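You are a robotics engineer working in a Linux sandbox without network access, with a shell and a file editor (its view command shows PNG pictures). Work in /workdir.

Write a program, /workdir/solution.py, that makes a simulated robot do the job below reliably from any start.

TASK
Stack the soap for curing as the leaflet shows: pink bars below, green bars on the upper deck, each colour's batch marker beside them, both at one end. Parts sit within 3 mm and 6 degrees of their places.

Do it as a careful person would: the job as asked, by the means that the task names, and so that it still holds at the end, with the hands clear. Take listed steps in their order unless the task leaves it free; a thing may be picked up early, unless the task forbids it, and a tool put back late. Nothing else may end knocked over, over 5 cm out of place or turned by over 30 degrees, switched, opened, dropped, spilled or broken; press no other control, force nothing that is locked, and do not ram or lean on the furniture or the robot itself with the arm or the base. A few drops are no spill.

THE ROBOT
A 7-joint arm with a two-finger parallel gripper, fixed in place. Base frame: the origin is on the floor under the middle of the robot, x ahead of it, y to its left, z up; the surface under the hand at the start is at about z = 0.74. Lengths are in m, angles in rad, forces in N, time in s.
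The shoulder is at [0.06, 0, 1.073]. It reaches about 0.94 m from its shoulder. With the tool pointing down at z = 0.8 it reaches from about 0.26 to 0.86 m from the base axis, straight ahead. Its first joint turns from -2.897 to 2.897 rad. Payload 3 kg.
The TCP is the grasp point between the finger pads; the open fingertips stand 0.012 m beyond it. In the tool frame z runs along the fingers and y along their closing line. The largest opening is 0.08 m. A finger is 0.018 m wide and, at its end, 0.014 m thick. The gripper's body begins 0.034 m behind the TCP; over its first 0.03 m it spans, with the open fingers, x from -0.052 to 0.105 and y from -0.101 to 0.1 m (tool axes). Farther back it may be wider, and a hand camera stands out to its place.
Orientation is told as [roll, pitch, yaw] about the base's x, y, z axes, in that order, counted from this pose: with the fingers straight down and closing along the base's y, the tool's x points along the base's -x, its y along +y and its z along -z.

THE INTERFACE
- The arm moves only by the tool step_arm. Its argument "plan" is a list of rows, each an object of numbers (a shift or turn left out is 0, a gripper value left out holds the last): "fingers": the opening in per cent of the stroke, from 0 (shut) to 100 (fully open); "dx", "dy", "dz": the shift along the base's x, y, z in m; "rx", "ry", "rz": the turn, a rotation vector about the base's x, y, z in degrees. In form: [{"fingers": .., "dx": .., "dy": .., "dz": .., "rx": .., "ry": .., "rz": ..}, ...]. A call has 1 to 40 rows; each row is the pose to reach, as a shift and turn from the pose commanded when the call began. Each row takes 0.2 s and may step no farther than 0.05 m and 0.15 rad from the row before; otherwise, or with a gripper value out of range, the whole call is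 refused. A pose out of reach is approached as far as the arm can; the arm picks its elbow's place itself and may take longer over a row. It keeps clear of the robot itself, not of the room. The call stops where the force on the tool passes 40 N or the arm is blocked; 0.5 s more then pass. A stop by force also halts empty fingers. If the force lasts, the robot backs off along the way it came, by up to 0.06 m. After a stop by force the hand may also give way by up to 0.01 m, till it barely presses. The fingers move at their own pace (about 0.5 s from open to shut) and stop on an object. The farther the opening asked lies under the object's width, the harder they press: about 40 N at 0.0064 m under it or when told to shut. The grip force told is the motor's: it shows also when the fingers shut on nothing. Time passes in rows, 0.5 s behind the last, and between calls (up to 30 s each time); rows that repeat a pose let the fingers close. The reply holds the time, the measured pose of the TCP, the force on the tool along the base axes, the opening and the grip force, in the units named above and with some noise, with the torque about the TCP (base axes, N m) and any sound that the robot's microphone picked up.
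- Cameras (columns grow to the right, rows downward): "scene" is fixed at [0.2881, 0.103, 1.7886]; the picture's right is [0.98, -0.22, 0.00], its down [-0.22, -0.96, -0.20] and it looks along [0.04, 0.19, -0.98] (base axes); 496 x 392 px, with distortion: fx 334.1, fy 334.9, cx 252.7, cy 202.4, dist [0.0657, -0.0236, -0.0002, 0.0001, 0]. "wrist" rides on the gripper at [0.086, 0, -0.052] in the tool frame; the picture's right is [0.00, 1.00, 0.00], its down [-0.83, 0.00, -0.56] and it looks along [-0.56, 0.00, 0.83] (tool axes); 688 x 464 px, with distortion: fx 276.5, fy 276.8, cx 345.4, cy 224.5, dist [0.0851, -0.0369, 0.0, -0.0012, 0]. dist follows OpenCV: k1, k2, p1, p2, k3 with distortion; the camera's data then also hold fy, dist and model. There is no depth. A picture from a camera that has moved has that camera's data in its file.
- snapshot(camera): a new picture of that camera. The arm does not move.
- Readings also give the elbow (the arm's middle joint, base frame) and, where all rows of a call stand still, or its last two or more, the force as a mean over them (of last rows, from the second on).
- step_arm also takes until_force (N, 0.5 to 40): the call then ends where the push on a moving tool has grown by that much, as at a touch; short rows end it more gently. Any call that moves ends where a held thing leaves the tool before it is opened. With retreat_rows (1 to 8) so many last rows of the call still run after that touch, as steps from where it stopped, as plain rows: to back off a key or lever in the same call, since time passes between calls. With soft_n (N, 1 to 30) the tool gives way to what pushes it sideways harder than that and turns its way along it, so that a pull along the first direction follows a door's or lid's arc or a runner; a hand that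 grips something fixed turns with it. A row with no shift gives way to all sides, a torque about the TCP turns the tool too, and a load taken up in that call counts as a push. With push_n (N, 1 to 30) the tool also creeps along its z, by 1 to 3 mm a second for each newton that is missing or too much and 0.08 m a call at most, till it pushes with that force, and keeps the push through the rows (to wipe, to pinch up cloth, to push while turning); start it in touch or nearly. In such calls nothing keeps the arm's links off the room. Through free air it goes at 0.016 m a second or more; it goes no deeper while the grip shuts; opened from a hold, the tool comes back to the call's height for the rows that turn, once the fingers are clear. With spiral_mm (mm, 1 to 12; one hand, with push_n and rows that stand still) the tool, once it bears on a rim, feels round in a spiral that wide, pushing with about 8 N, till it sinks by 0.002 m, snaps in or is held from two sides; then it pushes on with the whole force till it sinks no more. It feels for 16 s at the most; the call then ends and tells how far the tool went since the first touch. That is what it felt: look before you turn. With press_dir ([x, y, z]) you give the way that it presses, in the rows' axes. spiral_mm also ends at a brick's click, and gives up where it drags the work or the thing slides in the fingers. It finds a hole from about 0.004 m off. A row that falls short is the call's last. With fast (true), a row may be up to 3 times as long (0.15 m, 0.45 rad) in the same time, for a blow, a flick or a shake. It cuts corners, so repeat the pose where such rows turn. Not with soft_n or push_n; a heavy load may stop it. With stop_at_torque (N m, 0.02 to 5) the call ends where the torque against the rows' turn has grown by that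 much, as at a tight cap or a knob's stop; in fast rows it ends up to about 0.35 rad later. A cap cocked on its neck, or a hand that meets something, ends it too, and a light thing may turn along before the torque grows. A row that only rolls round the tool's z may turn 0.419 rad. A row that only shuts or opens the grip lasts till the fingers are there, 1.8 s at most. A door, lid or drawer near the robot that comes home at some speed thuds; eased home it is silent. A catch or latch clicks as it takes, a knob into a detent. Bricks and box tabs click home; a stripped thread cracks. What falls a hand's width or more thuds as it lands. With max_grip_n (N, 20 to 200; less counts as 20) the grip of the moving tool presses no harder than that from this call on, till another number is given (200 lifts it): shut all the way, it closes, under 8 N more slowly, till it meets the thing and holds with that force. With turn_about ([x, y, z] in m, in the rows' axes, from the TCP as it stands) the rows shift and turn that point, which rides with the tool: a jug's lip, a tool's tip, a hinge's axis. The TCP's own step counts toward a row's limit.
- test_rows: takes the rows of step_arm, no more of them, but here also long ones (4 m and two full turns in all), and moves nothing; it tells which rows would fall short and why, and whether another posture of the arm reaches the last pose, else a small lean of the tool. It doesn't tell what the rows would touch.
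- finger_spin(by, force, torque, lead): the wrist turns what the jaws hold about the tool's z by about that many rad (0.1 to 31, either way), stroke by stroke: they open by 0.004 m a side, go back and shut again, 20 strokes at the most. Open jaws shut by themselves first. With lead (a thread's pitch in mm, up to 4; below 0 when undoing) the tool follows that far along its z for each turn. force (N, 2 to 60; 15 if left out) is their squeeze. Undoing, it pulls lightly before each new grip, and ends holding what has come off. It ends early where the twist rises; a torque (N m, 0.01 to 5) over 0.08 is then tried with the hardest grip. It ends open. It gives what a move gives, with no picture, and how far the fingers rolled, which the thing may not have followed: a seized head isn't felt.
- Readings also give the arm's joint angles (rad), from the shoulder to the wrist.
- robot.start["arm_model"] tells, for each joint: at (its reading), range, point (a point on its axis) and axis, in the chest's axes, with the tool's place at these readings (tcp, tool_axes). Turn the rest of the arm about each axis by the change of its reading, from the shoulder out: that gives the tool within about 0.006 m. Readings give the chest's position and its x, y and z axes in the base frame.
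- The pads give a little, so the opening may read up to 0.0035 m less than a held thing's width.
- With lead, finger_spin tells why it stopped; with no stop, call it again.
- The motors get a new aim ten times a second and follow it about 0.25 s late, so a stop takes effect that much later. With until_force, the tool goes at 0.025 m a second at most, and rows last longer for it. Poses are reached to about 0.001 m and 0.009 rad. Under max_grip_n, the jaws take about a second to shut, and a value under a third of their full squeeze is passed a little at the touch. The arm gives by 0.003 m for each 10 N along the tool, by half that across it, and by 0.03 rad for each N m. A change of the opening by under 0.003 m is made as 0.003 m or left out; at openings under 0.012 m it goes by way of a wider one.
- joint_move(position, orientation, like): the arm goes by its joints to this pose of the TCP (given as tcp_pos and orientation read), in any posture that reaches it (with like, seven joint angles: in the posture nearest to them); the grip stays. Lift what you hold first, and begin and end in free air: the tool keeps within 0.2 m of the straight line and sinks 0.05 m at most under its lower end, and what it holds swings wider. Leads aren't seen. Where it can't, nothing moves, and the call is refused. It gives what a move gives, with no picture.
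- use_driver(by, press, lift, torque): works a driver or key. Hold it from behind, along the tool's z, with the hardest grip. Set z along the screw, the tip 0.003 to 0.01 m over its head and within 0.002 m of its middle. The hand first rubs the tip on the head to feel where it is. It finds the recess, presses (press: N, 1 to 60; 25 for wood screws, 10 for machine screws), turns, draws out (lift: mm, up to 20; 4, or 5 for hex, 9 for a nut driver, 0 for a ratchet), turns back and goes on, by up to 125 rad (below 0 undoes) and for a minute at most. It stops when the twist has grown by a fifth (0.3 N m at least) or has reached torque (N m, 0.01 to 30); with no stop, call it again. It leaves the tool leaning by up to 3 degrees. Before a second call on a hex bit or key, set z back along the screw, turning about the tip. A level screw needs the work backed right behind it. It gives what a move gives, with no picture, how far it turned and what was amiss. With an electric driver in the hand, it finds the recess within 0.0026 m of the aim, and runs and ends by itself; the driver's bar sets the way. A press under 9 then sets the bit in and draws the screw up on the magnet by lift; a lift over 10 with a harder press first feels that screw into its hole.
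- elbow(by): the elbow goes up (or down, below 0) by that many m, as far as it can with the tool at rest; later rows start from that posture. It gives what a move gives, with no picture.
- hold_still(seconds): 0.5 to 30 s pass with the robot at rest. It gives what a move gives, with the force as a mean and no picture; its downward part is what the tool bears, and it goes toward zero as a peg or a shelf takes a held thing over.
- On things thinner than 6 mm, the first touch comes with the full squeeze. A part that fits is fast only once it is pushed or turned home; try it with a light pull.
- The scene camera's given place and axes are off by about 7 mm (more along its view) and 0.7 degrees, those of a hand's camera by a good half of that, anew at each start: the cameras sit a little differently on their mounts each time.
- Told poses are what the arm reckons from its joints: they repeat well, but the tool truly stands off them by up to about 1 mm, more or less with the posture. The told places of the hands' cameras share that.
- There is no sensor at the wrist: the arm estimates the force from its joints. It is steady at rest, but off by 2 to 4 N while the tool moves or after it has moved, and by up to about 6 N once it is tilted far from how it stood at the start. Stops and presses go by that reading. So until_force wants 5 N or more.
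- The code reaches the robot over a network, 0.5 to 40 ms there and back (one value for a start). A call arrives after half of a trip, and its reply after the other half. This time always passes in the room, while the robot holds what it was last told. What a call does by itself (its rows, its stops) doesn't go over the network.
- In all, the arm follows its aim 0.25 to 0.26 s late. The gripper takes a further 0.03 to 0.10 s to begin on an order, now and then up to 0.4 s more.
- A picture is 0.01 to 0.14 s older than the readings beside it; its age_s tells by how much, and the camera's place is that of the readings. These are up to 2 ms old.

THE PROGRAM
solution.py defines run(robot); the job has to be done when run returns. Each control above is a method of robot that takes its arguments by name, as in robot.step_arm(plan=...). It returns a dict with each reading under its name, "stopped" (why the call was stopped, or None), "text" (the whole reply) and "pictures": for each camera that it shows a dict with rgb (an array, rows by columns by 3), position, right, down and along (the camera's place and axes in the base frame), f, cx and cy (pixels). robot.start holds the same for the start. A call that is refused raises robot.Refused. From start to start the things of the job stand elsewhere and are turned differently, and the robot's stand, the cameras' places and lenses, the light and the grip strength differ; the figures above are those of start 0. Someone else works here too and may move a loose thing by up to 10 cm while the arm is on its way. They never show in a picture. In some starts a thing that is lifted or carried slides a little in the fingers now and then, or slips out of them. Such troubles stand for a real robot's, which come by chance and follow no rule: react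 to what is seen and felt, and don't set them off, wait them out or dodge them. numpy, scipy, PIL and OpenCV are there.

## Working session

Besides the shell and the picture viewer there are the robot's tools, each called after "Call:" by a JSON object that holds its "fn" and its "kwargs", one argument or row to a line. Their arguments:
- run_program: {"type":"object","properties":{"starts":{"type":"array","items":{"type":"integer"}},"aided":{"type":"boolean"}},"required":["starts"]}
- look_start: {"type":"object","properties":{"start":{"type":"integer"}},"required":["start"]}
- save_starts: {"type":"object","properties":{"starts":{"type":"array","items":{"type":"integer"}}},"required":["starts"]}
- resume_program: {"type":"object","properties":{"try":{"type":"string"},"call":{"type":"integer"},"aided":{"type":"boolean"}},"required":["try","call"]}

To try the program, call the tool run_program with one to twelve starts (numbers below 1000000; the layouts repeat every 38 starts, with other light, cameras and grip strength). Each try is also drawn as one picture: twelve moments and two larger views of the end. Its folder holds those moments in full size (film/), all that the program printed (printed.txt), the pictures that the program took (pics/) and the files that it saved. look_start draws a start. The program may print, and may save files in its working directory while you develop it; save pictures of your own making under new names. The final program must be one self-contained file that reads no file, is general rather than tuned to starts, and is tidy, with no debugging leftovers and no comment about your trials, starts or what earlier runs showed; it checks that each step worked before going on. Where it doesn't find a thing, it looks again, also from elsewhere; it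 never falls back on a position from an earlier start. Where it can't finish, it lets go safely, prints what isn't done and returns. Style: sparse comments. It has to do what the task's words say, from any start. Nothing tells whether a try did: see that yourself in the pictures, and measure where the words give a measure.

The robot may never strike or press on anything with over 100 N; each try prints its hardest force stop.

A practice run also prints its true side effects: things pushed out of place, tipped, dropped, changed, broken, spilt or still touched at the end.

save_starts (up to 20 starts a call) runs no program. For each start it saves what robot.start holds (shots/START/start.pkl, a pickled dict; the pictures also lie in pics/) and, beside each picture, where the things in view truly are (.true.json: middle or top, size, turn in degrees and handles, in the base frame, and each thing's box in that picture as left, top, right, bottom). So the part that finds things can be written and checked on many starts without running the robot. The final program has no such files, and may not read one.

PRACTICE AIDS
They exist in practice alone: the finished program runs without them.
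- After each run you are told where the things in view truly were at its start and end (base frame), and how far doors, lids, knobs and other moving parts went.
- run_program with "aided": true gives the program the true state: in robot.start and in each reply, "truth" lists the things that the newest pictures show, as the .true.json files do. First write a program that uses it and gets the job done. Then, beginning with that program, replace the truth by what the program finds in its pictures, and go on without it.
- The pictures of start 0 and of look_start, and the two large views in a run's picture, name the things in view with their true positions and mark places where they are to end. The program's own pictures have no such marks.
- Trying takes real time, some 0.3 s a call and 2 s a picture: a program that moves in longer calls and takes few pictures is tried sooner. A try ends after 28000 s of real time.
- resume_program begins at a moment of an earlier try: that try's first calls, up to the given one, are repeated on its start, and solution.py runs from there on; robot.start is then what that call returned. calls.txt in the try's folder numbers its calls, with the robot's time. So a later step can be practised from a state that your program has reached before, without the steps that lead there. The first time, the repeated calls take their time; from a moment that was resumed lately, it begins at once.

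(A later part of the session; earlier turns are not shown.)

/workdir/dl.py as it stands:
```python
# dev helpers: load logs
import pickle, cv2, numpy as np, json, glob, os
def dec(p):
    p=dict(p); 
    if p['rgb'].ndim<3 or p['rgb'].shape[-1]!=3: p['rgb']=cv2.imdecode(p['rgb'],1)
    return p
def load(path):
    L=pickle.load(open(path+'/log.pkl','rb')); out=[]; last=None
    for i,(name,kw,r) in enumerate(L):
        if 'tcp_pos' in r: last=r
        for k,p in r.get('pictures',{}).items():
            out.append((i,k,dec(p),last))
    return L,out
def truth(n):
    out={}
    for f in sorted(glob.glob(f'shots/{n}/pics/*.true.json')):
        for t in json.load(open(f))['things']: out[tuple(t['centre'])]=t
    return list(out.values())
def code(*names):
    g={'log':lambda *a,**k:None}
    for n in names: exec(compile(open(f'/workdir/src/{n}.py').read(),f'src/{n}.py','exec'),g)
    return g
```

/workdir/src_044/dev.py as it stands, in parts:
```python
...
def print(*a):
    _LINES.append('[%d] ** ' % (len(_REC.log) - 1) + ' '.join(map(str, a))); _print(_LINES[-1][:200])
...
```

Call:
{"fn": "run_program", "kwargs": {
  "starts": [434,435,436,437,438,439,440,441,442,443,462,500]
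}}

```text
start 434: the program ran to its end; ended at 552 s after 322 calls; force stops 0; side effects: none; picture: runs/055_start434/film.png
truly, at the start (base frame, m): rack base middle [0.693, -0.047, 0.754], turned -93.0 degrees; upper deck middle [0.537, -0.052, 0.749], turned -85.0 degrees; rack post middle [0.749, 0.182, 0.804], turned 0.0 degrees; rack post middle [0.749, 0.23, 0.804], turned 0.0 degrees; rack post middle [0.749, -0.272, 0.804], turned 0.0 degrees; rack post middle [0.749, -0.32, 0.804], turned 0.0 degrees; pink soap bar middle [0.516, 0.158, 0.773], turned -2.0 degrees; pink soap bar middle [0.526, 0.291, 0.773], turned 13.0 degrees; pink soap bar middle [0.507, -0.343, 0.773], turned -4.0 degrees; pink soap bar middle [0.646, 0.231, 0.773], turned 9.0 degrees; pink soap bar middle [0.649, -0.259, 0.773], turned 3.0 degrees; pink soap bar middle [0.634, -0.387, 0.773], turned -17.0 degrees; pink batch marker middle [0.911, 0.229, 0.765], turned 150.0 degrees; green soap bar middle [0.539, 0.227, 0.773], turned 10.0 degrees; green soap bar middle [0.518, -0.286, 0.773], turned 1.0 degrees; green soap bar middle [0.482, -0.399, 0.773], turned -175.0 degrees
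truly, at the end (base frame, m): rack base middle [0.693, -0.047, 0.754], turned -93.0 degrees; upper deck middle [0.694, -0.046, 0.872], turned -93.0 degrees; rack post middle [0.74, 0.108, 0.815], turned -7.0 degrees; rack post middle [0.66, 0.112, 0.815], turned -65.0 degrees; rack post middle [0.646, -0.201, 0.815], turned -5.0 degrees; pink soap bar middle [0.696, 0.021, 0.793], turned -2.0 degrees; pink soap bar middle [0.69, -0.115, 0.793], turned -3.0 degrees; pink soap bar middle [0.693, -0.024, 0.793], turned -3.0 degrees; pink soap bar middle [0.699, 0.068, 0.793], turned -3.0 degrees; pink soap bar middle [0.687, -0.163, 0.793], turned -3.0 degrees; pink soap bar middle [0.693, -0.072, 0.793], turned -3.0 degrees; green soap bar middle [0.693, -0.07, 0.906], turned -1.0 degrees; green soap bar middle [0.688, -0.163, 0.906], turned -3.0 degrees; green soap bar middle [0.69, -0.116, 0.906], turned 177.0 degrees; green soap bar middle [0.695, -0.024, 0.906], turned -3.0 degrees; green soap bar middle [0.698, 0.022, 0.906], turned -1.0 degrees
The stack is complete.

start 435: the program ran to its end; ended at 575 s after 339 calls; force stops 0; side effects: none; picture: runs/055_start435/film.png
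truly, at the start (base frame, m): rack base middle [0.6, -0.01, 0.754], turned -97.0 degrees; upper deck middle [0.407, 0.0, 0.749], turned -89.0 degrees; rack post middle [0.649, 0.232, 0.804], turned 0.0 degrees; rack post middle [0.649, 0.28, 0.804], turned 0.0 degrees; rack post middle [0.649, -0.222, 0.804], turned 0.0 degrees; rack post middle [0.649, -0.27, 0.804], turned 0.0 degrees; pink soap bar middle [0.417, 0.249, 0.773], turned -8.0 degrees; pink soap bar middle [0.414, 0.325, 0.773], turned 12.0 degrees; pink soap bar middle [0.419, -0.262, 0.773], turned 9.0 degrees; pink soap bar middle [0.532, 0.281, 0.773], turned 9.0 degrees; pink soap bar middle [0.53, -0.224, 0.773], turned 4.0 degrees; pink soap bar middle [0.573, -0.344, 0.773], turned 113.0 degrees; pink batch marker middle [0.669, 0.357, 0.765], turned -40.0 degrees; green soap bar middle [0.337, 0.236, 0.773], turned -86.0 degrees; green soap bar middle [0.421, -0.213, 0.773], turned 1.0 degrees; green soap bar middle [0.387, -0.342, 0.773], turned 64.0 degrees
truly, at the end (base frame, m): rack base middle [0.6, -0.01, 0.754], turned -97.0 degrees; upper deck middle [0.6, -0.01, 0.872], turned -97.0 degrees; rack post middle [0.659, 0.141, 0.815], turned -40.0 degrees; rack post middle [0.579, 0.15, 0.815], turned -9.0 degrees; rack post middle [0.541, -0.161, 0.815], turned 16.0 degrees; pink soap bar middle [0.598, -0.034, 0.793], turned -7.0 degrees; pink soap bar middle [0.608, 0.058, 0.793], turned -8.0 degrees; pink soap bar middle [0.603, 0.012, 0.793], turned -7.0 degrees; pink soap bar middle [0.592, -0.078, 0.793], turned -7.0 degrees; pink soap bar middle [0.614, 0.105, 0.793], turned -7.0 degrees; pink soap bar middle [0.587, -0.126, 0.793], turned 173.0 degrees; green soap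 bar middle [0.609, 0.058, 0.906], turned 175.0 degrees; green soap bar middle [0.585, -0.126, 0.906], turned -7.0 degrees; green soap bar middle [0.591, -0.078, 0.906], turned 173.0 degrees; green soap bar middle [0.604, 0.013, 0.906], turned -7.0 degrees; green soap bar middle [0.597, -0.034, 0.906], turned -8.0 degrees
Setback: the green bar slipped out.
The stack is complete.

start 436: the program ran to its end; ended at 497 s after 291 calls; force stops 0; side effects: none; picture: runs/055_start436/film.png
truly, at the start (base frame, m): rack base middle [0.567, -0.098, 0.754], turned -92.0 degrees; upper deck middle [0.365, -0.107, 0.749], turned -87.0 degrees; rack post middle [0.599, 0.132, 0.804], turned 0.0 degrees; rack post middle [0.599, 0.18, 0.804], turned 0.0 degrees; rack post middle [0.599, -0.322, 0.804], turned 0.0 degrees; rack post middle [0.599, -0.37, 0.804], turned 0.0 degrees; pink soap bar middle [0.343, 0.111, 0.773], turned 168.0 degrees; pink soap bar middle [0.348, 0.25, 0.773], turned 42.0 degrees; pink soap bar middle [0.373, -0.387, 0.773], turned -21.0 degrees; pink soap bar middle [0.513, 0.191, 0.773], turned -2.0 degrees; pink soap bar middle [0.508, -0.327, 0.773], turned -1.0 degrees; pink soap bar middle [0.498, -0.429, 0.773], turned 4.0 degrees; pink batch marker middle [0.597, 0.265, 0.765], turned 114.0 degrees; green soap bar middle [0.355, 0.168, 0.773], turned -3.0 degrees; green soap bar middle [0.358, -0.328, 0.773], turned 4.0 degrees; green soap bar middle [0.393, -0.446, 0.773], turned 0.0 degrees
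truly, at the end (base frame, m): rack base middle [0.567, -0.098, 0.754], turned -92.0 degrees; upper deck middle [0.567, -0.098, 0.872], turned -92.0 degrees; rack post middle [0.611, 0.057, 0.815], turned -61.0 degrees; rack post middle [0.531, 0.06, 0.815], turned -34.0 degrees; rack post middle [0.522, -0.254, 0.815], turned -11.0 degrees; pink soap bar middle [0.567, -0.122, 0.793], turned 178.0 degrees; pink soap bar middle [0.563, -0.215, 0.793], turned -1.0 degrees; pink soap bar middle [0.565, -0.167, 0.793], turned -2.0 degrees; pink soap bar middle [0.569, -0.031, 0.793], turned -2.0 degrees; pink soap bar middle [0.569, 0.017, 0.793], turned -2.0 degrees; pink soap bar middle [0.567, -0.076, 0.793], turned -2.0 degrees; green soap bar middle [0.567, -0.123, 0.906], turned -1.0 degrees; green soap bar middle [0.564, -0.214, 0.906], turned -2.0 degrees; green soap bar middle [0.566, -0.166, 0.906], turned -2.0 degrees; green soap bar middle [0.569, -0.03, 0.906], turned 0.0 degrees; green soap bar middle [0.568, -0.074, 0.906], turned 179.0 degrees
The stack is complete.

start 437: the program ran to its end; ended at 462 s after 292 calls; force stops 0; side effects: none; picture: runs/055_start437/film.png
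truly, at the start (base frame, m): rack base middle [0.476, 0.429, 0.754], turned -50.0 degrees; upper deck middle [0.358, 0.31, 0.749], turned -48.0 degrees; rack post middle [0.366, 0.623, 0.804], turned 45.0 degrees; rack post middle [0.332, 0.657, 0.804], turned 45.0 degrees; rack post middle [0.687, 0.302, 0.804], turned 45.0 degrees; rack post middle [0.721, 0.268, 0.804], turned 45.0 degrees; pink soap bar middle [0.211, 0.464, 0.773], turned 46.0 degrees; pink soap bar middle [0.086, 0.503, 0.773], turned -141.0 degrees; pink soap bar middle [0.566, 0.083, 0.773], turned 53.0 degrees; pink soap bar middle [0.252, 0.578, 0.773], turned 50.0 degrees; pink soap bar middle [0.618, 0.241, 0.773], turned 39.0 degrees; pink soap bar middle [0.72, 0.157, 0.773], turned -79.0 degrees; pink batch marker middle [0.335, 0.741, 0.765], turned -31.0 degrees; green soap bar middle [0.154, 0.482, 0.773], turned 29.0 degrees; green soap bar middle [0.522, 0.121, 0.773], turned 56.0 degrees; green soap bar middle [0.65, 0.084, 0.773], turned 38.0 degrees
truly, at the end (base frame, m): rack base middle [0.476, 0.429, 0.754], turned -50.0 degrees; upper deck middle [0.476, 0.429, 0.872], turned -50.0 degrees; rack post middle [0.407, 0.575, 0.815], turned 18.0 degrees; rack post middle [0.345, 0.524, 0.815], turned 32.0 degrees; rack post middle [0.545, 0.282, 0.815], turned 60.0 degrees; pink soap bar middle [0.402, 0.517, 0.793], turned 40.0 degrees; pink soap bar middle [0.49, 0.41, 0.793], turned -141.0 degrees; pink soap bar middle [0.52, 0.376, 0.793], turned 40.0 degrees; pink soap bar middle [0.462, 0.447, 0.793], turned 40.0 degrees; pink soap bar middle [0.432, 0.482, 0.793], turned 42.0 degrees; pink soap bar middle [0.551, 0.339, 0.793], turned -140.0 degrees; green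 soap bar middle [0.461, 0.447, 0.906], turned 40.0 degrees; green soap bar middle [0.492, 0.41, 0.906], turned 40.0 degrees; green soap bar middle [0.52, 0.376, 0.906], turned 39.0 degrees; green soap bar middle [0.402, 0.518, 0.906], turned 39.0 degrees; green soap bar middle [0.433, 0.482, 0.906], turned 42.0 degrees
The stack is complete.

start 438: the program ran to its end; ended at 558 s after 343 calls; force stops 0; side effects: none; picture: runs/055_start438/film.png
truly, at the start (base frame, m): rack base middle [0.544, 0.545, 0.754], turned -44.0 degrees; upper deck middle [0.405, 0.402, 0.749], turned -45.0 degrees; rack post middle [0.401, 0.729, 0.804], turned 45.0 degrees; rack post middle [0.367, 0.763, 0.804], turned 45.0 degrees; rack post middle [0.722, 0.408, 0.804], turned 45.0 degrees; rack post middle [0.756, 0.374, 0.804], turned 45.0 degrees; pink soap bar middle [0.258, 0.544, 0.773], turned 42.0 degrees; pink soap bar middle [0.191, 0.683, 0.773], turned -112.0 degrees; pink soap bar middle [0.598, 0.196, 0.773], turned 42.0 degrees; pink soap bar middle [0.281, 0.666, 0.773], turned 40.0 degrees; pink soap bar middle [0.643, 0.332, 0.773], turned 42.0 degrees; pink soap bar middle [0.746, 0.261, 0.773], turned -152.0 degrees; pink batch marker middle [0.384, 0.824, 0.765], turned -34.0 degrees; green soap bar middle [0.207, 0.565, 0.773], turned 36.0 degrees; green soap bar middle [0.547, 0.251, 0.773], turned 36.0 degrees; green soap bar middle [0.664, 0.176, 0.773], turned 41.0 degrees
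truly, at the end (base frame, m): rack base middle [0.544, 0.545, 0.754], turned -44.0 degrees; upper deck middle [0.544, 0.546, 0.872], turned -44.0 degrees; rack post middle [0.459, 0.684, 0.815], turned 0.0 degrees; rack post middle [0.403, 0.626, 0.815], turned 52.0 degrees; rack post middle [0.628, 0.407, 0.815], turned 91.0 degrees; pink soap bar middle [0.461, 0.626, 0.793], turned 46.0 degrees; pink soap bar middle [0.561, 0.528, 0.793], turned -134.0 degrees; pink soap bar middle [0.593, 0.497, 0.793], turned 46.0 degrees; pink soap bar middle [0.495, 0.594, 0.793], turned 44.0 degrees; pink soap bar middle [0.527, 0.561, 0.793], turned 46.0 degrees; pink soap bar middle [0.626, 0.463, 0.793], turned -134.0 degrees; green soap bar middle [0.496, 0.594, 0.906], turned 47.0 degrees; green soap bar middle [0.561, 0.528, 0.906], turned 46.0 degrees; green soap bar middle [0.593, 0.498, 0.906], turned 46.0 degrees; green soap bar middle [0.46, 0.625, 0.906], turned 45.0 degrees; green soap bar middle [0.527, 0.562, 0.906], turned -134.0 degrees
The stack is complete.

start 439: the program ran to its end; ended at 465 s after 288 calls; force stops 0; side effects: none; picture: runs/055_start439/film.png
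truly, at the start (base frame, m): rack base middle [0.497, 0.378, 0.754], turned -49.0 degrees; upper deck middle [0.368, 0.241, 0.749], turned -46.0 degrees; rack post middle [0.366, 0.552, 0.804], turned 45.0 degrees; rack post middle [0.332, 0.586, 0.804], turned 45.0 degrees; rack post middle [0.687, 0.231, 0.804], turned 45.0 degrees; rack post middle [0.721, 0.197, 0.804], turned 45.0 degrees; pink soap bar middle [0.201, 0.386, 0.773], turned 42.0 degrees; pink soap bar middle [0.101, 0.448, 0.773], turned 38.0 degrees; pink soap bar middle [0.571, 0.02, 0.773], turned 27.0 degrees; pink soap bar middle [0.254, 0.523, 0.773], turned 42.0 degrees; pink soap bar middle [0.608, 0.16, 0.773], turned 34.0 degrees; pink soap bar middle [0.693, 0.084, 0.773], turned -113.0 degrees; pink batch marker middle [0.455, 0.636, 0.765], turned 124.0 degrees; green soap bar middle [0.167, 0.429, 0.773], turned 56.0 degrees; green soap bar middle [0.507, 0.071, 0.773], turned 49.0 degrees; green soap bar middle [0.63, -0.012, 0.773], turned -138.0 degrees
truly, at the end (base frame, m): rack base middle [0.497, 0.378, 0.754], turned -49.0 degrees; upper deck middle [0.497, 0.378, 0.872], turned -49.0 degrees; rack post middle [0.425, 0.522, 0.815], turned 1.0 degrees; rack post middle [0.365, 0.47, 0.815], turned 27.0 degrees; rack post middle [0.63, 0.285, 0.815], turned 88.0 degrees; rack post middle [0.569, 0.233, 0.815], turned 31.0 degrees; pink soap bar middle [0.482, 0.395, 0.793], turned 41.0 degrees; pink soap bar middle [0.513, 0.36, 0.793], turned 41.0 degrees; pink soap bar middle [0.573, 0.289, 0.793], turned 41.0 degrees; pink soap bar middle [0.423, 0.465, 0.793], turned -139.0 degrees; pink soap bar middle [0.543, 0.325, 0.793], turned 41.0 degrees; pink soap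 bar middle [0.453, 0.43, 0.793], turned -137.0 degrees; pink batch marker middle [0.6, 0.259, 0.78], turned -139.0 degrees; green soap bar middle [0.483, 0.395, 0.906], turned 41.0 degrees; green soap bar middle [0.514, 0.359, 0.906], turned 41.0 degrees; green soap bar middle [0.543, 0.326, 0.906], turned -139.0 degrees
The stack is complete.

start 440: the program ran to its end; ended at 1270 s after 660 calls; force stops 0; side effects: none; picture: runs/055_start440/film.png
truly, at the start (base frame, m): rack base middle [0.423, 0.422, 0.754], turned -45.0 degrees; upper deck middle [0.309, 0.317, 0.749], turned -47.0 degrees; rack post middle [0.295, 0.623, 0.804], turned 45.0 degrees; rack post middle [0.261, 0.657, 0.804], turned 45.0 degrees; rack post middle [0.616, 0.302, 0.804], turned 45.0 degrees; rack post middle [0.65, 0.268, 0.804], turned 45.0 degrees; pink soap bar middle [0.135, 0.451, 0.773], turned 49.0 degrees; pink soap bar middle [0.038, 0.534, 0.773], turned 52.0 degrees; pink soap bar middle [0.476, 0.099, 0.773], turned 46.0 degrees; pink soap bar middle [0.19, 0.581, 0.773], turned 30.0 degrees; pink soap bar middle [0.522, 0.213, 0.773], turned 37.0 degrees; pink soap bar middle [0.635, 0.169, 0.773], turned -138.0 degrees; pink batch marker middle [0.172, 0.675, 0.748], turned 154.0 degrees; green soap bar middle [0.067, 0.487, 0.773], turned 35.0 degrees; green soap bar middle [0.43, 0.138, 0.773], turned 45.0 degrees; green soap bar middle [0.546, 0.079, 0.773], turned 32.0 degrees
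truly, at the end (base frame, m): rack base middle [0.423, 0.422, 0.754], turned -45.0 degrees; upper deck middle [0.423, 0.422, 0.872], turned -45.0 degrees; rack post middle [0.34, 0.562, 0.815], turned 56.0 degrees; rack post middle [0.283, 0.506, 0.815], turned 14.0 degrees; rack post middle [0.505, 0.283, 0.815], turned 55.0 degrees; pink soap bar middle [0.505, 0.339, 0.793], turned 45.0 degrees; pink soap bar middle [0.341, 0.504, 0.793], turned 45.0 degrees; pink soap bar middle [0.406, 0.439, 0.793], turned 45.0 degrees; pink soap bar middle [0.44, 0.405, 0.793], turned 45.0 degrees; pink soap bar middle [0.374, 0.471, 0.793], turned 46.0 degrees; pink soap bar middle [0.471, 0.373, 0.793], turned -135.0 degrees; green soap bar middle [0.375, 0.472, 0.906], turned 46.0 degrees; green soap bar middle [0.505, 0.339, 0.906], turned 45.0 degrees; green soap bar middle [0.471, 0.372, 0.906], turned 45.0 degrees; green soap bar middle [0.44, 0.406, 0.906], turned 46.0 degrees; green soap bar middle [0.406, 0.437, 0.906], turned 44.0 degrees
The stack is complete.

start 441: the program ran to its end; ended at 689 s after 389 calls; force stops 0; side effects: none; picture: runs/055_start441/film.png
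truly, at the start (base frame, m): rack base middle [0.532, -0.083, 0.754], turned -85.0 degrees; upper deck middle [0.371, -0.1, 0.749], turned -90.0 degrees; rack post middle [0.599, 0.132, 0.804], turned 0.0 degrees; rack post middle [0.599, 0.18, 0.804], turned 0.0 degrees; rack post middle [0.599, -0.322, 0.804], turned 0.0 degrees; rack post middle [0.599, -0.37, 0.804], turned 0.0 degrees; pink soap bar middle [0.333, 0.123, 0.773], turned -15.0 degrees; pink soap bar middle [0.35, 0.255, 0.773], turned 17.0 degrees; pink soap bar middle [0.38, -0.382, 0.773], turned 3.0 degrees; pink soap bar middle [0.5, 0.177, 0.773], turned 12.0 degrees; pink soap bar middle [0.516, -0.311, 0.773], turned -14.0 degrees; pink soap bar middle [0.47, -0.435, 0.773], turned -13.0 degrees; pink batch marker middle [0.663, 0.236, 0.765], turned -7.0 degrees; green soap bar middle [0.364, 0.188, 0.773], turned 0.0 degrees; green soap bar middle [0.396, -0.307, 0.773], turned -1.0 degrees; green soap bar middle [0.361, -0.434, 0.773], turned -5.0 degrees
truly, at the end (base frame, m): rack base middle [0.532, -0.083, 0.754], turned -85.0 degrees; upper deck middle [0.532, -0.083, 0.872], turned -85.0 degrees; rack post middle [0.478, 0.07, 0.815], turned -21.0 degrees; rack post middle [0.505, -0.243, 0.815], turned 9.0 degrees; pink soap bar middle [0.525, -0.015, 0.793], turned 5.0 degrees; pink soap bar middle [0.534, -0.108, 0.793], turned 5.0 degrees; pink soap bar middle [0.521, 0.032, 0.793], turned 5.0 degrees; pink soap bar middle [0.53, -0.06, 0.793], turned 5.0 degrees; pink soap bar middle [0.541, -0.199, 0.793], turned 5.0 degrees; pink soap bar middle [0.538, -0.152, 0.793], turned 5.0 degrees; green soap bar middle [0.529, -0.061, 0.906], turned -175.0 degrees; green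 soap bar middle [0.535, -0.108, 0.906], turned 5.0 degrees; green soap bar middle [0.539, -0.153, 0.906], turned 5.0 degrees; green soap bar middle [0.521, 0.031, 0.906], turned 5.0 degrees; green soap bar middle [0.526, -0.016, 0.906], turned -174.0 degrees; green soap bar middle [0.542, -0.2, 0.906], turned 5.0 degrees
Setback: the green marker slipped out.
Setback: the green bar slipped out.
Stopped: there is no room or reach for moving the green marker. Not done: 1 x green marker.

start 442: the program ran to its end; ended at 628 s after 379 calls; force stops 0; side effects: none; picture: runs/055_start442/film.png
truly, at the start (base frame, m): rack base middle [0.455, 0.408, 0.754], turned -44.0 degrees; upper deck middle [0.352, 0.295, 0.749], turned 131.0 degrees; rack post middle [0.366, 0.623, 0.804], turned 45.0 degrees; rack post middle [0.332, 0.657, 0.804], turned 45.0 degrees; rack post middle [0.687, 0.302, 0.804], turned 45.0 degrees; rack post middle [0.721, 0.268, 0.804], turned 45.0 degrees; pink soap bar middle [0.185, 0.428, 0.773], turned 41.0 degrees; pink soap bar middle [0.091, 0.521, 0.773], turned -94.0 degrees; pink soap bar middle [0.556, 0.116, 0.773], turned 48.0 degrees; pink soap bar middle [0.236, 0.606, 0.773], turned 60.0 degrees; pink soap bar middle [0.585, 0.242, 0.773], turned 46.0 degrees; pink soap bar middle [0.679, 0.148, 0.773], turned 57.0 degrees; pink batch marker middle [0.353, 0.776, 0.765], turned -164.0 degrees; green soap bar middle [0.172, 0.5, 0.773], turned -128.0 degrees; green soap bar middle [0.517, 0.159, 0.773], turned 57.0 degrees; green soap bar middle [0.585, 0.041, 0.773], turned 93.0 degrees
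truly, at the end (base frame, m): rack base middle [0.455, 0.408, 0.754], turned -44.0 degrees; upper deck middle [0.455, 0.408, 0.872], turned 136.0 degrees; rack post middle [0.371, 0.547, 0.815], turned 4.0 degrees; rack post middle [0.315, 0.489, 0.815], turned 66.0 degrees; rack post middle [0.595, 0.327, 0.815], turned 88.0 degrees; rack post middle [0.538, 0.27, 0.815], turned 34.0 degrees; pink soap bar middle [0.439, 0.425, 0.793], turned 46.0 degrees; pink soap bar middle [0.472, 0.391, 0.793], turned -134.0 degrees; pink soap bar middle [0.504, 0.36, 0.793], turned 46.0 degrees; pink soap bar middle [0.406, 0.455, 0.793], turned 46.0 degrees; pink soap bar middle [0.372, 0.488, 0.793], turned 46.0 degrees; pink soap bar middle [0.538, 0.327, 0.793], turned 46.0 degrees; pink batch marker middle [0.567, 0.298, 0.78], turned -135.0 degrees; green soap bar middle [0.405, 0.456, 0.906], turned -135.0 degrees; green soap bar middle [0.539, 0.327, 0.906], turned 46.0 degrees; green soap bar middle [0.504, 0.36, 0.906], turned 45.0 degrees
Setback: the deck slipped out.
Setback: the green bar slipped out.
Setback: the arm stopped: stopped in row 2: the held thing left the tool; the commanded pose is now the measured one.
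The stack is complete.

start 443: the program ran to its end; ended at 482 s after 294 calls; force stops 0; side effects: none; picture: runs/055_start443/film.png
truly, at the start (base frame, m): rack base middle [0.435, 0.431, 0.754], turned -53.0 degrees; upper deck middle [0.264, 0.29, 0.749], turned -44.0 degrees; rack post middle [0.295, 0.623, 0.804], turned 45.0 degrees; rack post middle [0.261, 0.657, 0.804], turned 45.0 degrees; rack post middle [0.616, 0.302, 0.804], turned 45.0 degrees; rack post middle [0.65, 0.268, 0.804], turned 45.0 degrees; pink soap bar middle [0.124, 0.441, 0.773], turned 47.0 degrees; pink soap bar middle [0.014, 0.519, 0.773], turned 46.0 degrees; pink soap bar middle [0.485, 0.108, 0.773], turned 32.0 degrees; pink soap bar middle [0.172, 0.571, 0.773], turned 43.0 degrees; pink soap bar middle [0.535, 0.234, 0.773], turned 44.0 degrees; pink soap bar middle [0.604, 0.144, 0.773], turned 35.0 degrees; pink batch marker middle [0.32, 0.786, 0.765], turned -37.0 degrees; green soap bar middle [0.069, 0.472, 0.773], turned 40.0 degrees; green soap bar middle [0.418, 0.117, 0.773], turned 43.0 degrees; green soap bar middle [0.532, 0.046, 0.773], turned -110.0 degrees
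truly, at the end (base frame, m): rack base middle [0.435, 0.431, 0.754], turned -53.0 degrees; upper deck middle [0.436, 0.431, 0.872], turned -53.0 degrees; rack post middle [0.372, 0.58, 0.815], turned 22.0 degrees; rack post middle [0.309, 0.532, 0.815], turned 21.0 degrees; rack post middle [0.499, 0.282, 0.815], turned 52.0 degrees; pink soap bar middle [0.477, 0.377, 0.793], turned 37.0 degrees; pink soap bar middle [0.45, 0.412, 0.793], turned 38.0 degrees; pink soap bar middle [0.393, 0.486, 0.793], turned 40.0 degrees; pink soap bar middle [0.421, 0.449, 0.793], turned 38.0 degrees; pink soap bar middle [0.365, 0.523, 0.793], turned 37.0 degrees; pink soap bar middle [0.506, 0.339, 0.793], turned 38.0 degrees; green soap bar middle [0.421, 0.449, 0.906], turned 37.0 degrees; green soap bar middle [0.452, 0.411, 0.906], turned 37.0 degrees; green soap bar middle [0.477, 0.376, 0.906], turned -143.0 degrees; green soap bar middle [0.366, 0.521, 0.906], turned 37.0 degrees; green soap bar middle [0.395, 0.484, 0.906], turned 38.0 degrees
The stack is complete.

start 462: the program ran to its end; ended at 410 s after 206 calls; force stops 0; side effects: none; picture: runs/055_start462/film.png
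truly, at the start (base frame, m): rack base middle [0.504, 0.511, 0.754], turned -50.0 degrees; upper deck middle [0.36, 0.369, 0.749], turned -53.0 degrees; rack post middle [0.366, 0.694, 0.804], turned 45.0 degrees; rack post middle [0.332, 0.728, 0.804], turned 45.0 degrees; rack post middle [0.687, 0.372, 0.804], turned 45.0 degrees; rack post middle [0.721, 0.339, 0.804], turned 45.0 degrees; pink soap bar middle [0.194, 0.499, 0.773], turned 42.0 degrees; pink soap bar middle [0.118, 0.613, 0.773], turned 26.0 degrees; pink soap bar middle [0.542, 0.159, 0.773], turned 38.0 degrees; pink soap bar middle [0.236, 0.652, 0.773], turned 29.0 degrees; pink soap bar middle [0.619, 0.309, 0.773], turned 50.0 degrees; pink soap bar middle [0.703, 0.208, 0.773], turned 52.0 degrees; pink batch marker middle [0.372, 0.822, 0.765], turned -90.0 degrees; green soap bar middle [0.158, 0.567, 0.773], turned 39.0 degrees; green soap bar middle [0.483, 0.193, 0.773], turned 50.0 degrees; green soap bar middle [0.605, 0.115, 0.773], turned -90.0 degrees
truly, at the end (base frame, m): rack base middle [0.504, 0.511, 0.754], turned -50.0 degrees; upper deck middle [0.36, 0.369, 0.749], turned -53.0 degrees; rack post middle [0.297, 0.517, 0.806], turned 52.0 degrees; rack post middle [0.265, 0.493, 0.806], turned 21.0 degrees; rack post middle [0.687, 0.372, 0.804], turned 45.0 degrees; rack post middle [0.721, 0.339, 0.804], turned 45.0 degrees; pink soap bar middle [0.519, 0.492, 0.793], turned 40.0 degrees; pink soap bar middle [0.431, 0.6, 0.793], turned 40.0 degrees; pink soap bar middle [0.548, 0.458, 0.793], turned 40.0 degrees; pink soap bar middle [0.462, 0.563, 0.793], turned 40.0 degrees; pink soap bar middle [0.579, 0.421, 0.793], turned 40.0 degrees; pink soap bar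 middle [0.49, 0.529, 0.793], turned 39.0 degrees; pink batch marker middle [0.354, 0.836, 0.748], turned -144.0 degrees; green soap bar middle [0.158, 0.567, 0.773], turned 39.0 degrees; green soap bar middle [0.483, 0.193, 0.773], turned 50.0 degrees; green soap bar middle [0.605, 0.115, 0.773], turned -90.0 degrees
Setback: the pink marker slipped out.
Stopped: there is no room or reach for moving the pink marker. Not done: 1 x pink marker, 4 x post, 1 x deck, 1 x green marker, 6 x green bar.

start 500: the program ran to its end; ended at 557 s after 328 calls; force stops 0; side effects: none; picture: runs/055_start500/film.png
truly, at the start (base frame, m): rack base middle [0.504, 0.511, 0.754], turned -50.0 degrees; upper deck middle [0.36, 0.369, 0.749], turned -53.0 degrees; rack post middle [0.366, 0.694, 0.804], turned 45.0 degrees; rack post middle [0.332, 0.728, 0.804], turned 45.0 degrees; rack post middle [0.687, 0.373, 0.804], turned 45.0 degrees; rack post middle [0.721, 0.339, 0.804], turned 45.0 degrees; pink soap bar middle [0.194, 0.5, 0.773], turned 42.0 degrees; pink soap bar middle [0.118, 0.613, 0.773], turned 26.0 degrees; pink soap bar middle [0.542, 0.159, 0.773], turned 38.0 degrees; pink soap bar middle [0.236, 0.652, 0.773], turned 29.0 degrees; pink soap bar middle [0.619, 0.309, 0.773], turned 50.0 degrees; pink soap bar middle [0.703, 0.208, 0.773], turned 52.0 degrees; pink batch marker middle [0.372, 0.822, 0.765], turned -90.0 degrees; green soap bar middle [0.158, 0.567, 0.773], turned 39.0 degrees; green soap bar middle [0.483, 0.194, 0.773], turned 50.0 degrees; green soap bar middle [0.605, 0.115, 0.773], turned -90.0 degrees
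truly, at the end (base frame, m): rack base middle [0.504, 0.511, 0.754], turned -50.0 degrees; upper deck middle [0.504, 0.511, 0.872], turned -50.0 degrees; rack post middle [0.436, 0.657, 0.815], turned 62.0 degrees; rack post middle [0.373, 0.606, 0.815], turned 21.0 degrees; rack post middle [0.573, 0.364, 0.815], turned 50.0 degrees; pink soap bar middle [0.52, 0.493, 0.793], turned 40.0 degrees; pink soap bar middle [0.431, 0.6, 0.793], turned 40.0 degrees; pink soap bar middle [0.548, 0.458, 0.793], turned 40.0 degrees; pink soap bar middle [0.461, 0.564, 0.793], turned 42.0 degrees; pink soap bar middle [0.579, 0.422, 0.793], turned 40.0 degrees; pink soap bar middle [0.49, 0.529, 0.793], turned 39.0 degrees; green soap bar middle [0.49, 0.529, 0.906], turned 40.0 degrees; green soap bar middle [0.548, 0.457, 0.906], turned 40.0 degrees; green soap bar middle [0.431, 0.6, 0.906], turned -141.0 degrees; green soap bar middle [0.52, 0.493, 0.906], turned 40.0 degrees; green soap bar middle [0.461, 0.563, 0.906], turned -140.0 degrees
The stack is complete.
```

```bash
cd /workdir; cmp solution.py solution_051.py && echo same; python - <<'E'
import cv2,numpy as np
a=cv2.imread('runs/055_start441/film.png')[600:]; b=cv2.imread('runs/055_start462/film.png')[600:]
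cv2.imwrite('/tmp/m.png',np.vstack([a,b]))
E
tail -48 runs/055_start462/calls.txt | awk '{printf "%s %s %s; ", $1,$2,substr($4,1,4)}'; echo; ls runs/055_start462/pics | grep png | tail -22 | tr '\n' ' '; echo; ls runs/055_start441/pics | grep png | tail -64 | tr '\n' ' '
```

```text
same
159 281.2 elbo; 160 285.8 step; 161 287.4 step; 162 287.4 snap; 163 306.9 step; 164 309.4 step; 165 309.5 snap; 166 313.2 step; 167 314.1 step; 168 315.2 step; 169 318.1 step; 170 318.2 snap; 171 320.7 step; 172 322.1 step; 173 323.5 step; 174 324.8 step; 175 324.8 snap; 176 338.2 step; 177 340.9 step; 178 341.9 elbo; 179 342.0 snap; 180 345.2 step; 181 346.8 step; 182 347.6 step; 183 349.1 step; 184 349.9 elbo; 185 350.7 elbo; 186 355.3 step; 187 359.8 step; 188 359.9 snap; 189 363.8 step; 190 363.9 snap; 191 382.3 step; 192 383.0 step; 193 383.0 snap; 194 386.2 step; 195 387.6 step; 196 388.3 step; 197 389.6 step; 198 394.3 step; 199 397.9 step; 200 397.9 snap; 201 398.8 elbo; 202 402.8 step; 203 402.8 snap; 204 407.5 step; 205 409.6 step; 206 409.6 snap; 
159_wrist.png 168_wrist.png 171_wrist.png 173_wrist.png 175_wrist.png 178_wrist.png 181_wrist.png 183_wrist.png 185_wrist.png 188_wrist.png 190_wrist.png 194_wrist.png 198_wrist.png 203_wrist.png 209_wrist.png 214_wrist.png 224_wrist.png 226_wrist.png 230_wrist.png 237_wrist.png 241_wrist.png 244_wrist.png 
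196_wrist.png 199_wrist.png 206_wrist.png 211_wrist.png 213_wrist.png 219_wrist.png 224_wrist.png 228_wrist.png 237_wrist.png 240_wrist.png 242_wrist.png 244_wrist.png 247_wrist.png 249_wrist.png 252_wrist.png 255_wrist.png 258_wrist.png 260_wrist.png 264_wrist.png 267_wrist.png 269_wrist.png 272_wrist.png 277_wrist.png 282_wrist.png 285_wrist.png 290_wrist.png 295_wrist.png 298_wrist.png 304_wrist.png 309_wrist.png 312_wrist.png 318_wrist.png 323_wrist.png 325_wrist.png 333_wrist.png 336_wrist.png 339_wrist.png 341_wrist.png 344_wrist.png 347_wrist.png 351_wrist.png 353_wrist.png 356_wrist.png 358_wrist.png 361_wrist.png 365_wrist.png 367_wrist.png 369_wrist.png 372_wrist.png 381_wrist.png 386_wrist.png 388_wrist.png 390_wrist.png 392_wrist.png 395_wrist.png 397_wrist.png 404_wrist.png 409_wrist.png 412_wrist.png 418_wrist.png 423_wrist.png 425_wrist.png 431_wrist.png 437_wrist.png 
```

View /tmp/m.png

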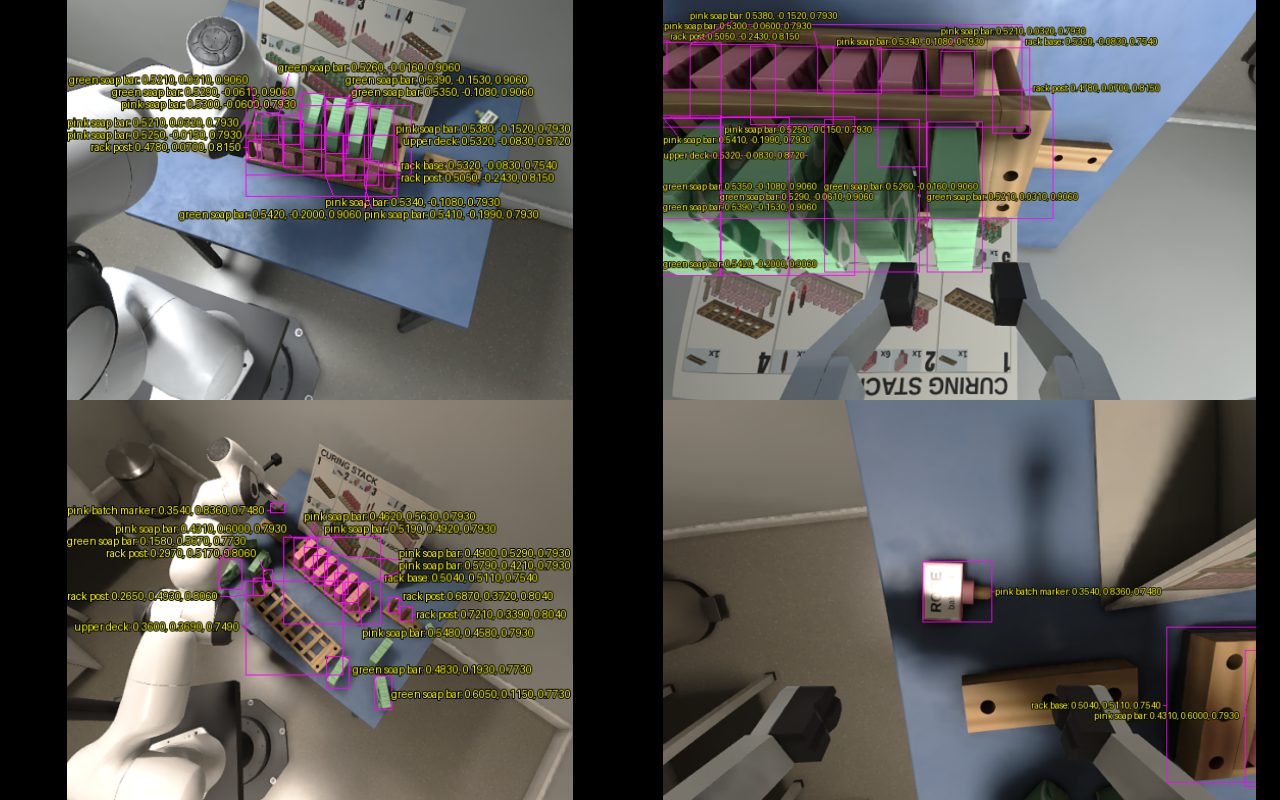

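```bash
cd /workdir && awk '{printf "%s %s %s; ", $1,$2,substr($4,1,4)}' runs/055_start441/calls.txt | cut -d';' -f186-250; python - <<'E'
import cv2,numpy as np
f=['runs/055_start462/pics/214_wrist.png']+[f'runs/055_start441/pics/{n}_wrist.png' for n in (224,228,249,255,267)]
ims=[cv2.resize(cv2.imread(x),None,fx=.7,fy=.7,interpolation=cv2.INTER_AREA) for x in f]
cv2.imwrite('/tmp/m.png',np.vstack([np.hstack(ims[:3]),np.hstack(ims[3:])]))
E
cat runs/055_start462/pics/214_wrist.json | cut -c1-150; cat rl.py | cut -c1-200 | head -30
```

```text
 186 300.6 snap; 187 305.6 step; 188 307.3 step; 189 308.2 step; 190 309.5 step; 191 309.6 snap; 192 313.2 step; 193 314.2 elbo; 194 314.2 snap; 195 317.3 step; 196 318.7 step; 197 319.6 step; 198 320.4 elbo; 199 322.4 step; 200 323.6 step; 201 324.4 elbo; 202 328.8 step; 203 328.8 snap; 204 330.4 step; 205 330.4 snap; 206 332.0 step; 207 332.0 snap; 208 335.5 step; 209 335.5 snap; 210 340.1 step; 211 341.2 step; 212 341.2 snap; 213 345.0 step; 214 345.0 snap; 215 345.9 elbo; 216 347.4 step; 217 347.5 snap; 218 349.1 step; 219 349.1 snap; 220 350.0 elbo; 221 352.3 step; 222 352.3 snap; 223 353.9 step; 224 354.0 snap; 225 367.2 step; 226 368.7 step; 227 368.7 snap; 228 373.4 step; 229 377.7 step; 230 377.7 snap; 231 381.5 step; 232 381.5 snap; 233 398.2 step; 234 398.2 snap; 235 401.8 step; 236 402.7 step; 237 403.6 step; 238 407.4 step; 239 407.4 snap; 240 410.5 step; 241 411.9 step; 242 412.8 step; 243 414.1 step; 244 414.1 snap; 245 420.9 step; 246 420.9 snap; 247 424.5 step; 248 425.4 step; 249 426.3 step; 250 430.9 step
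{"position": [0.4031, 0.8083, 0.9058], "right": [0.8338, -0.5521, -0.0012], "down": [-0.5505, -0.8316, 0.0743], "along": [-0.042, -0.0613, -0.9972], "
# replay helpers
import sys,time
from dl import *
globals().update(code('a_base','b_find','b_fit','b_detect','c_arm'))
def states(run):
    L=pickle.load(open(f'runs/{run}/log.pkl','rb')); out={}; last=None
    for i,(name,kw,r) in enumerate(L):
        if 'tcp_pos' in r: last=r
        if 'state' in r: out[i]=(r,last)
    return L,out
def unpack(e):
    r,last=e; s=r['state']; W=[Thing(*t[:3]) for t in s['things']]
    v=View(dec(r['pictures']['wrist']),s['cast'],s['fix'],read_pose(last),last['width'])
    return v,W,(W[s['held']] if s['held'] is not None else None)
def draw(view,things,col=(0,255,255),k=1,only=None):
    im=cv2.resize(view.rgb[...,::-1],None,fx=k,fy=k,interpolation=cv2.INTER_CUBIC)
    for t in only or things:
        p=t.shape.outline(apply(inv(t.T),view.eye))[0]; w=apply(t.T,p); w=w[view.sees(w,things)]
        for u,v in (view.project(w)+0.5)*k-0.5: im[int(np.clip(round(v),0,im.shape[0]-1)),int(np.clip(round(u),0,im.shape[1]-1))]=col
    return im[::-1,::-1].copy()
if __name__=='__main__':
    from mo import mosaic
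    L,S=states(sys.argv[1]); ims=[]
    for i in map(int,sys.argv[2].split(',')):
        v,W,h=unpack(S[i]); im=draw(v,W); cv2.putText(im,str(i),(5,25),0,0.8,(0,255,255),2); ims.append(im)
    mosaic(ims,int(sys.argv[3]) if len(sys.argv)>3 else 2)
```

View /tmp/m.png

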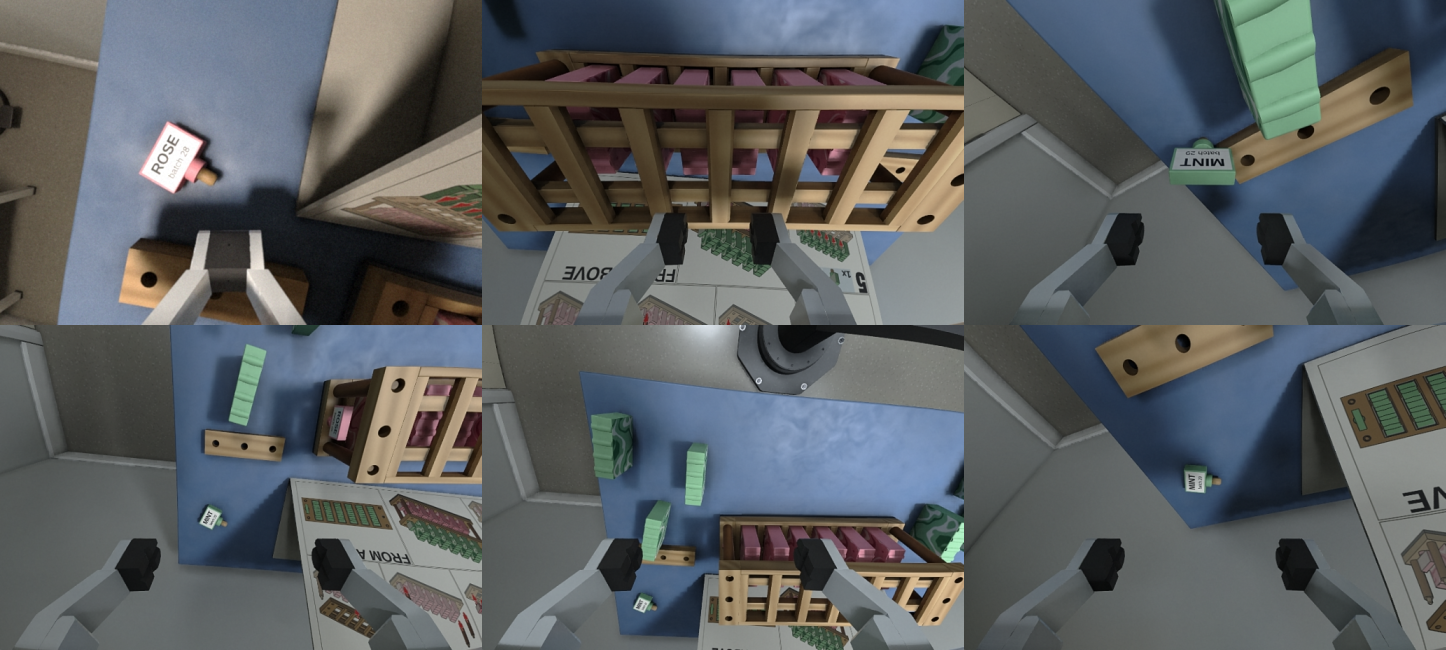

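```bash
cd /workdir && export OMP_NUM_THREADS=1; cp -r src src_051; grep -n "^RESTS" -A10 src/b_detect.py | cut -c1-200; grep -n "SQUARE\|GRASPS\|\.flat\|Grasp" src/[a-f]_*.py | cut -c1-170; python - <<'E'
import json,numpy as np,cv2
def back(f,u,v,z):
    j=json.load(open(f)); K=np.array([[j['f'],0,j['cx']],[0,j['fy'],j['cy']],[0,0,1]]); x,y=cv2.undistortPoints(np.array([[[u,v]]],float),K,np.array(j['dist'])).ravel()
    d=x*np.array(j['right'])+y*np.array(j['down'])+np.array(j['along']); p=np.array(j['position']); return p+d*(z-p[2])/d[2]
for f,a,b in (('runs/055_start441/pics/267_wrist.json',(331,220),(366,224)),('runs/055_start462/pics/214_wrist.json',(249,226),(306,256))):
    A,B=back(f,*a,0.753),back(f,*b,0.750); print(A.round(3),B.round(3),np.degrees(np.arctan2(*(A-B)[1::-1])))
E
for d in runs/0[2-4]*_start*; do s=${d##*start}; [ $((s % 38)) -eq 23 ] && ls $d/log.pkl; done 2>/dev/null
```

```text
6:RESTS = {
7-    "bar": [(shift(), 0.0655), (shift(0, 0.033, 0.044) @ turn(x=90 * DEG), 0.088),
8-            (shift(-0.033, 0, 0.013) @ turn(y=90 * DEG), 0.026)],
9-    "marker": [(shift(), 0.051), (shift(-0.025, 0, 0.0105) @ turn(y=95 * DEG), 0.0125),
10-               (shift(0, 0.036, 0.022) @ turn(x=90 * DEG), 0.044), (shift(z=0.051) @ turn(x=np.pi), 0.030)],
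11-    "post": [(shift(z=0.003), 0.095), (shift(-0.06, 0, 0.009) @ turn(y=90 * DEG), 0.010)],
12-    "holder": [(shift(), HOLDER_HEIGHT)],
13-    "base": [(shift(z=BASE_HEIGHT), BASE_HEIGHT)],
14-    "deck": [(shift(z=DECK_HEIGHT), DECK_HEIGHT)],
15-}
16-
src/d_plan.py:20:Grasp = namedtuple("Grasp", "before span after width cost")
src/d_plan.py:97:                    found.append(Grasp(before, span, across @ down, width, cost + extra))
src/d_plan.py:104:GRASPS = {kind: grasps(kind) for kind in ("bar", "marker", "post", "deck")}
src/d_plan.py:105:SQUARE = {kind: [g for g in ways if g.span == g.width] for kind, ways in GRASPS.items()}
src/d_plan.py:106:SQUARE_TOOLS = {kind: np.array([g.before for g in ways]) for kind, ways in SQUARE.items()}
src/d_plan.py:214:        ways, best = [holding] if holding else (GRASPS if standing else SQUARE)[thing.kind], None
src/d_plan.py:236:        ways, tools = SQUARE[thing.kind], thing.T @ SQUARE_TOOLS[thing.kind]
src/d_plan.py:270:            for T, cost in tips_over(cloud, R) if thing.flat else tips_behind(cloud, R, yaw, overlap):
src/f_job.py:316:        if thing.flat:
[ 0.737 -0.421  0.753] [ 0.757 -0.393  0.75 ] -125.08874152380004
[0.352 0.827 0.753] [0.368 0.796 0.75 ] 116.89783085667327
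runs/032_start23/log.pkl
runs/038_start61/log.pkl
runs/043_start403/log.pkl
```

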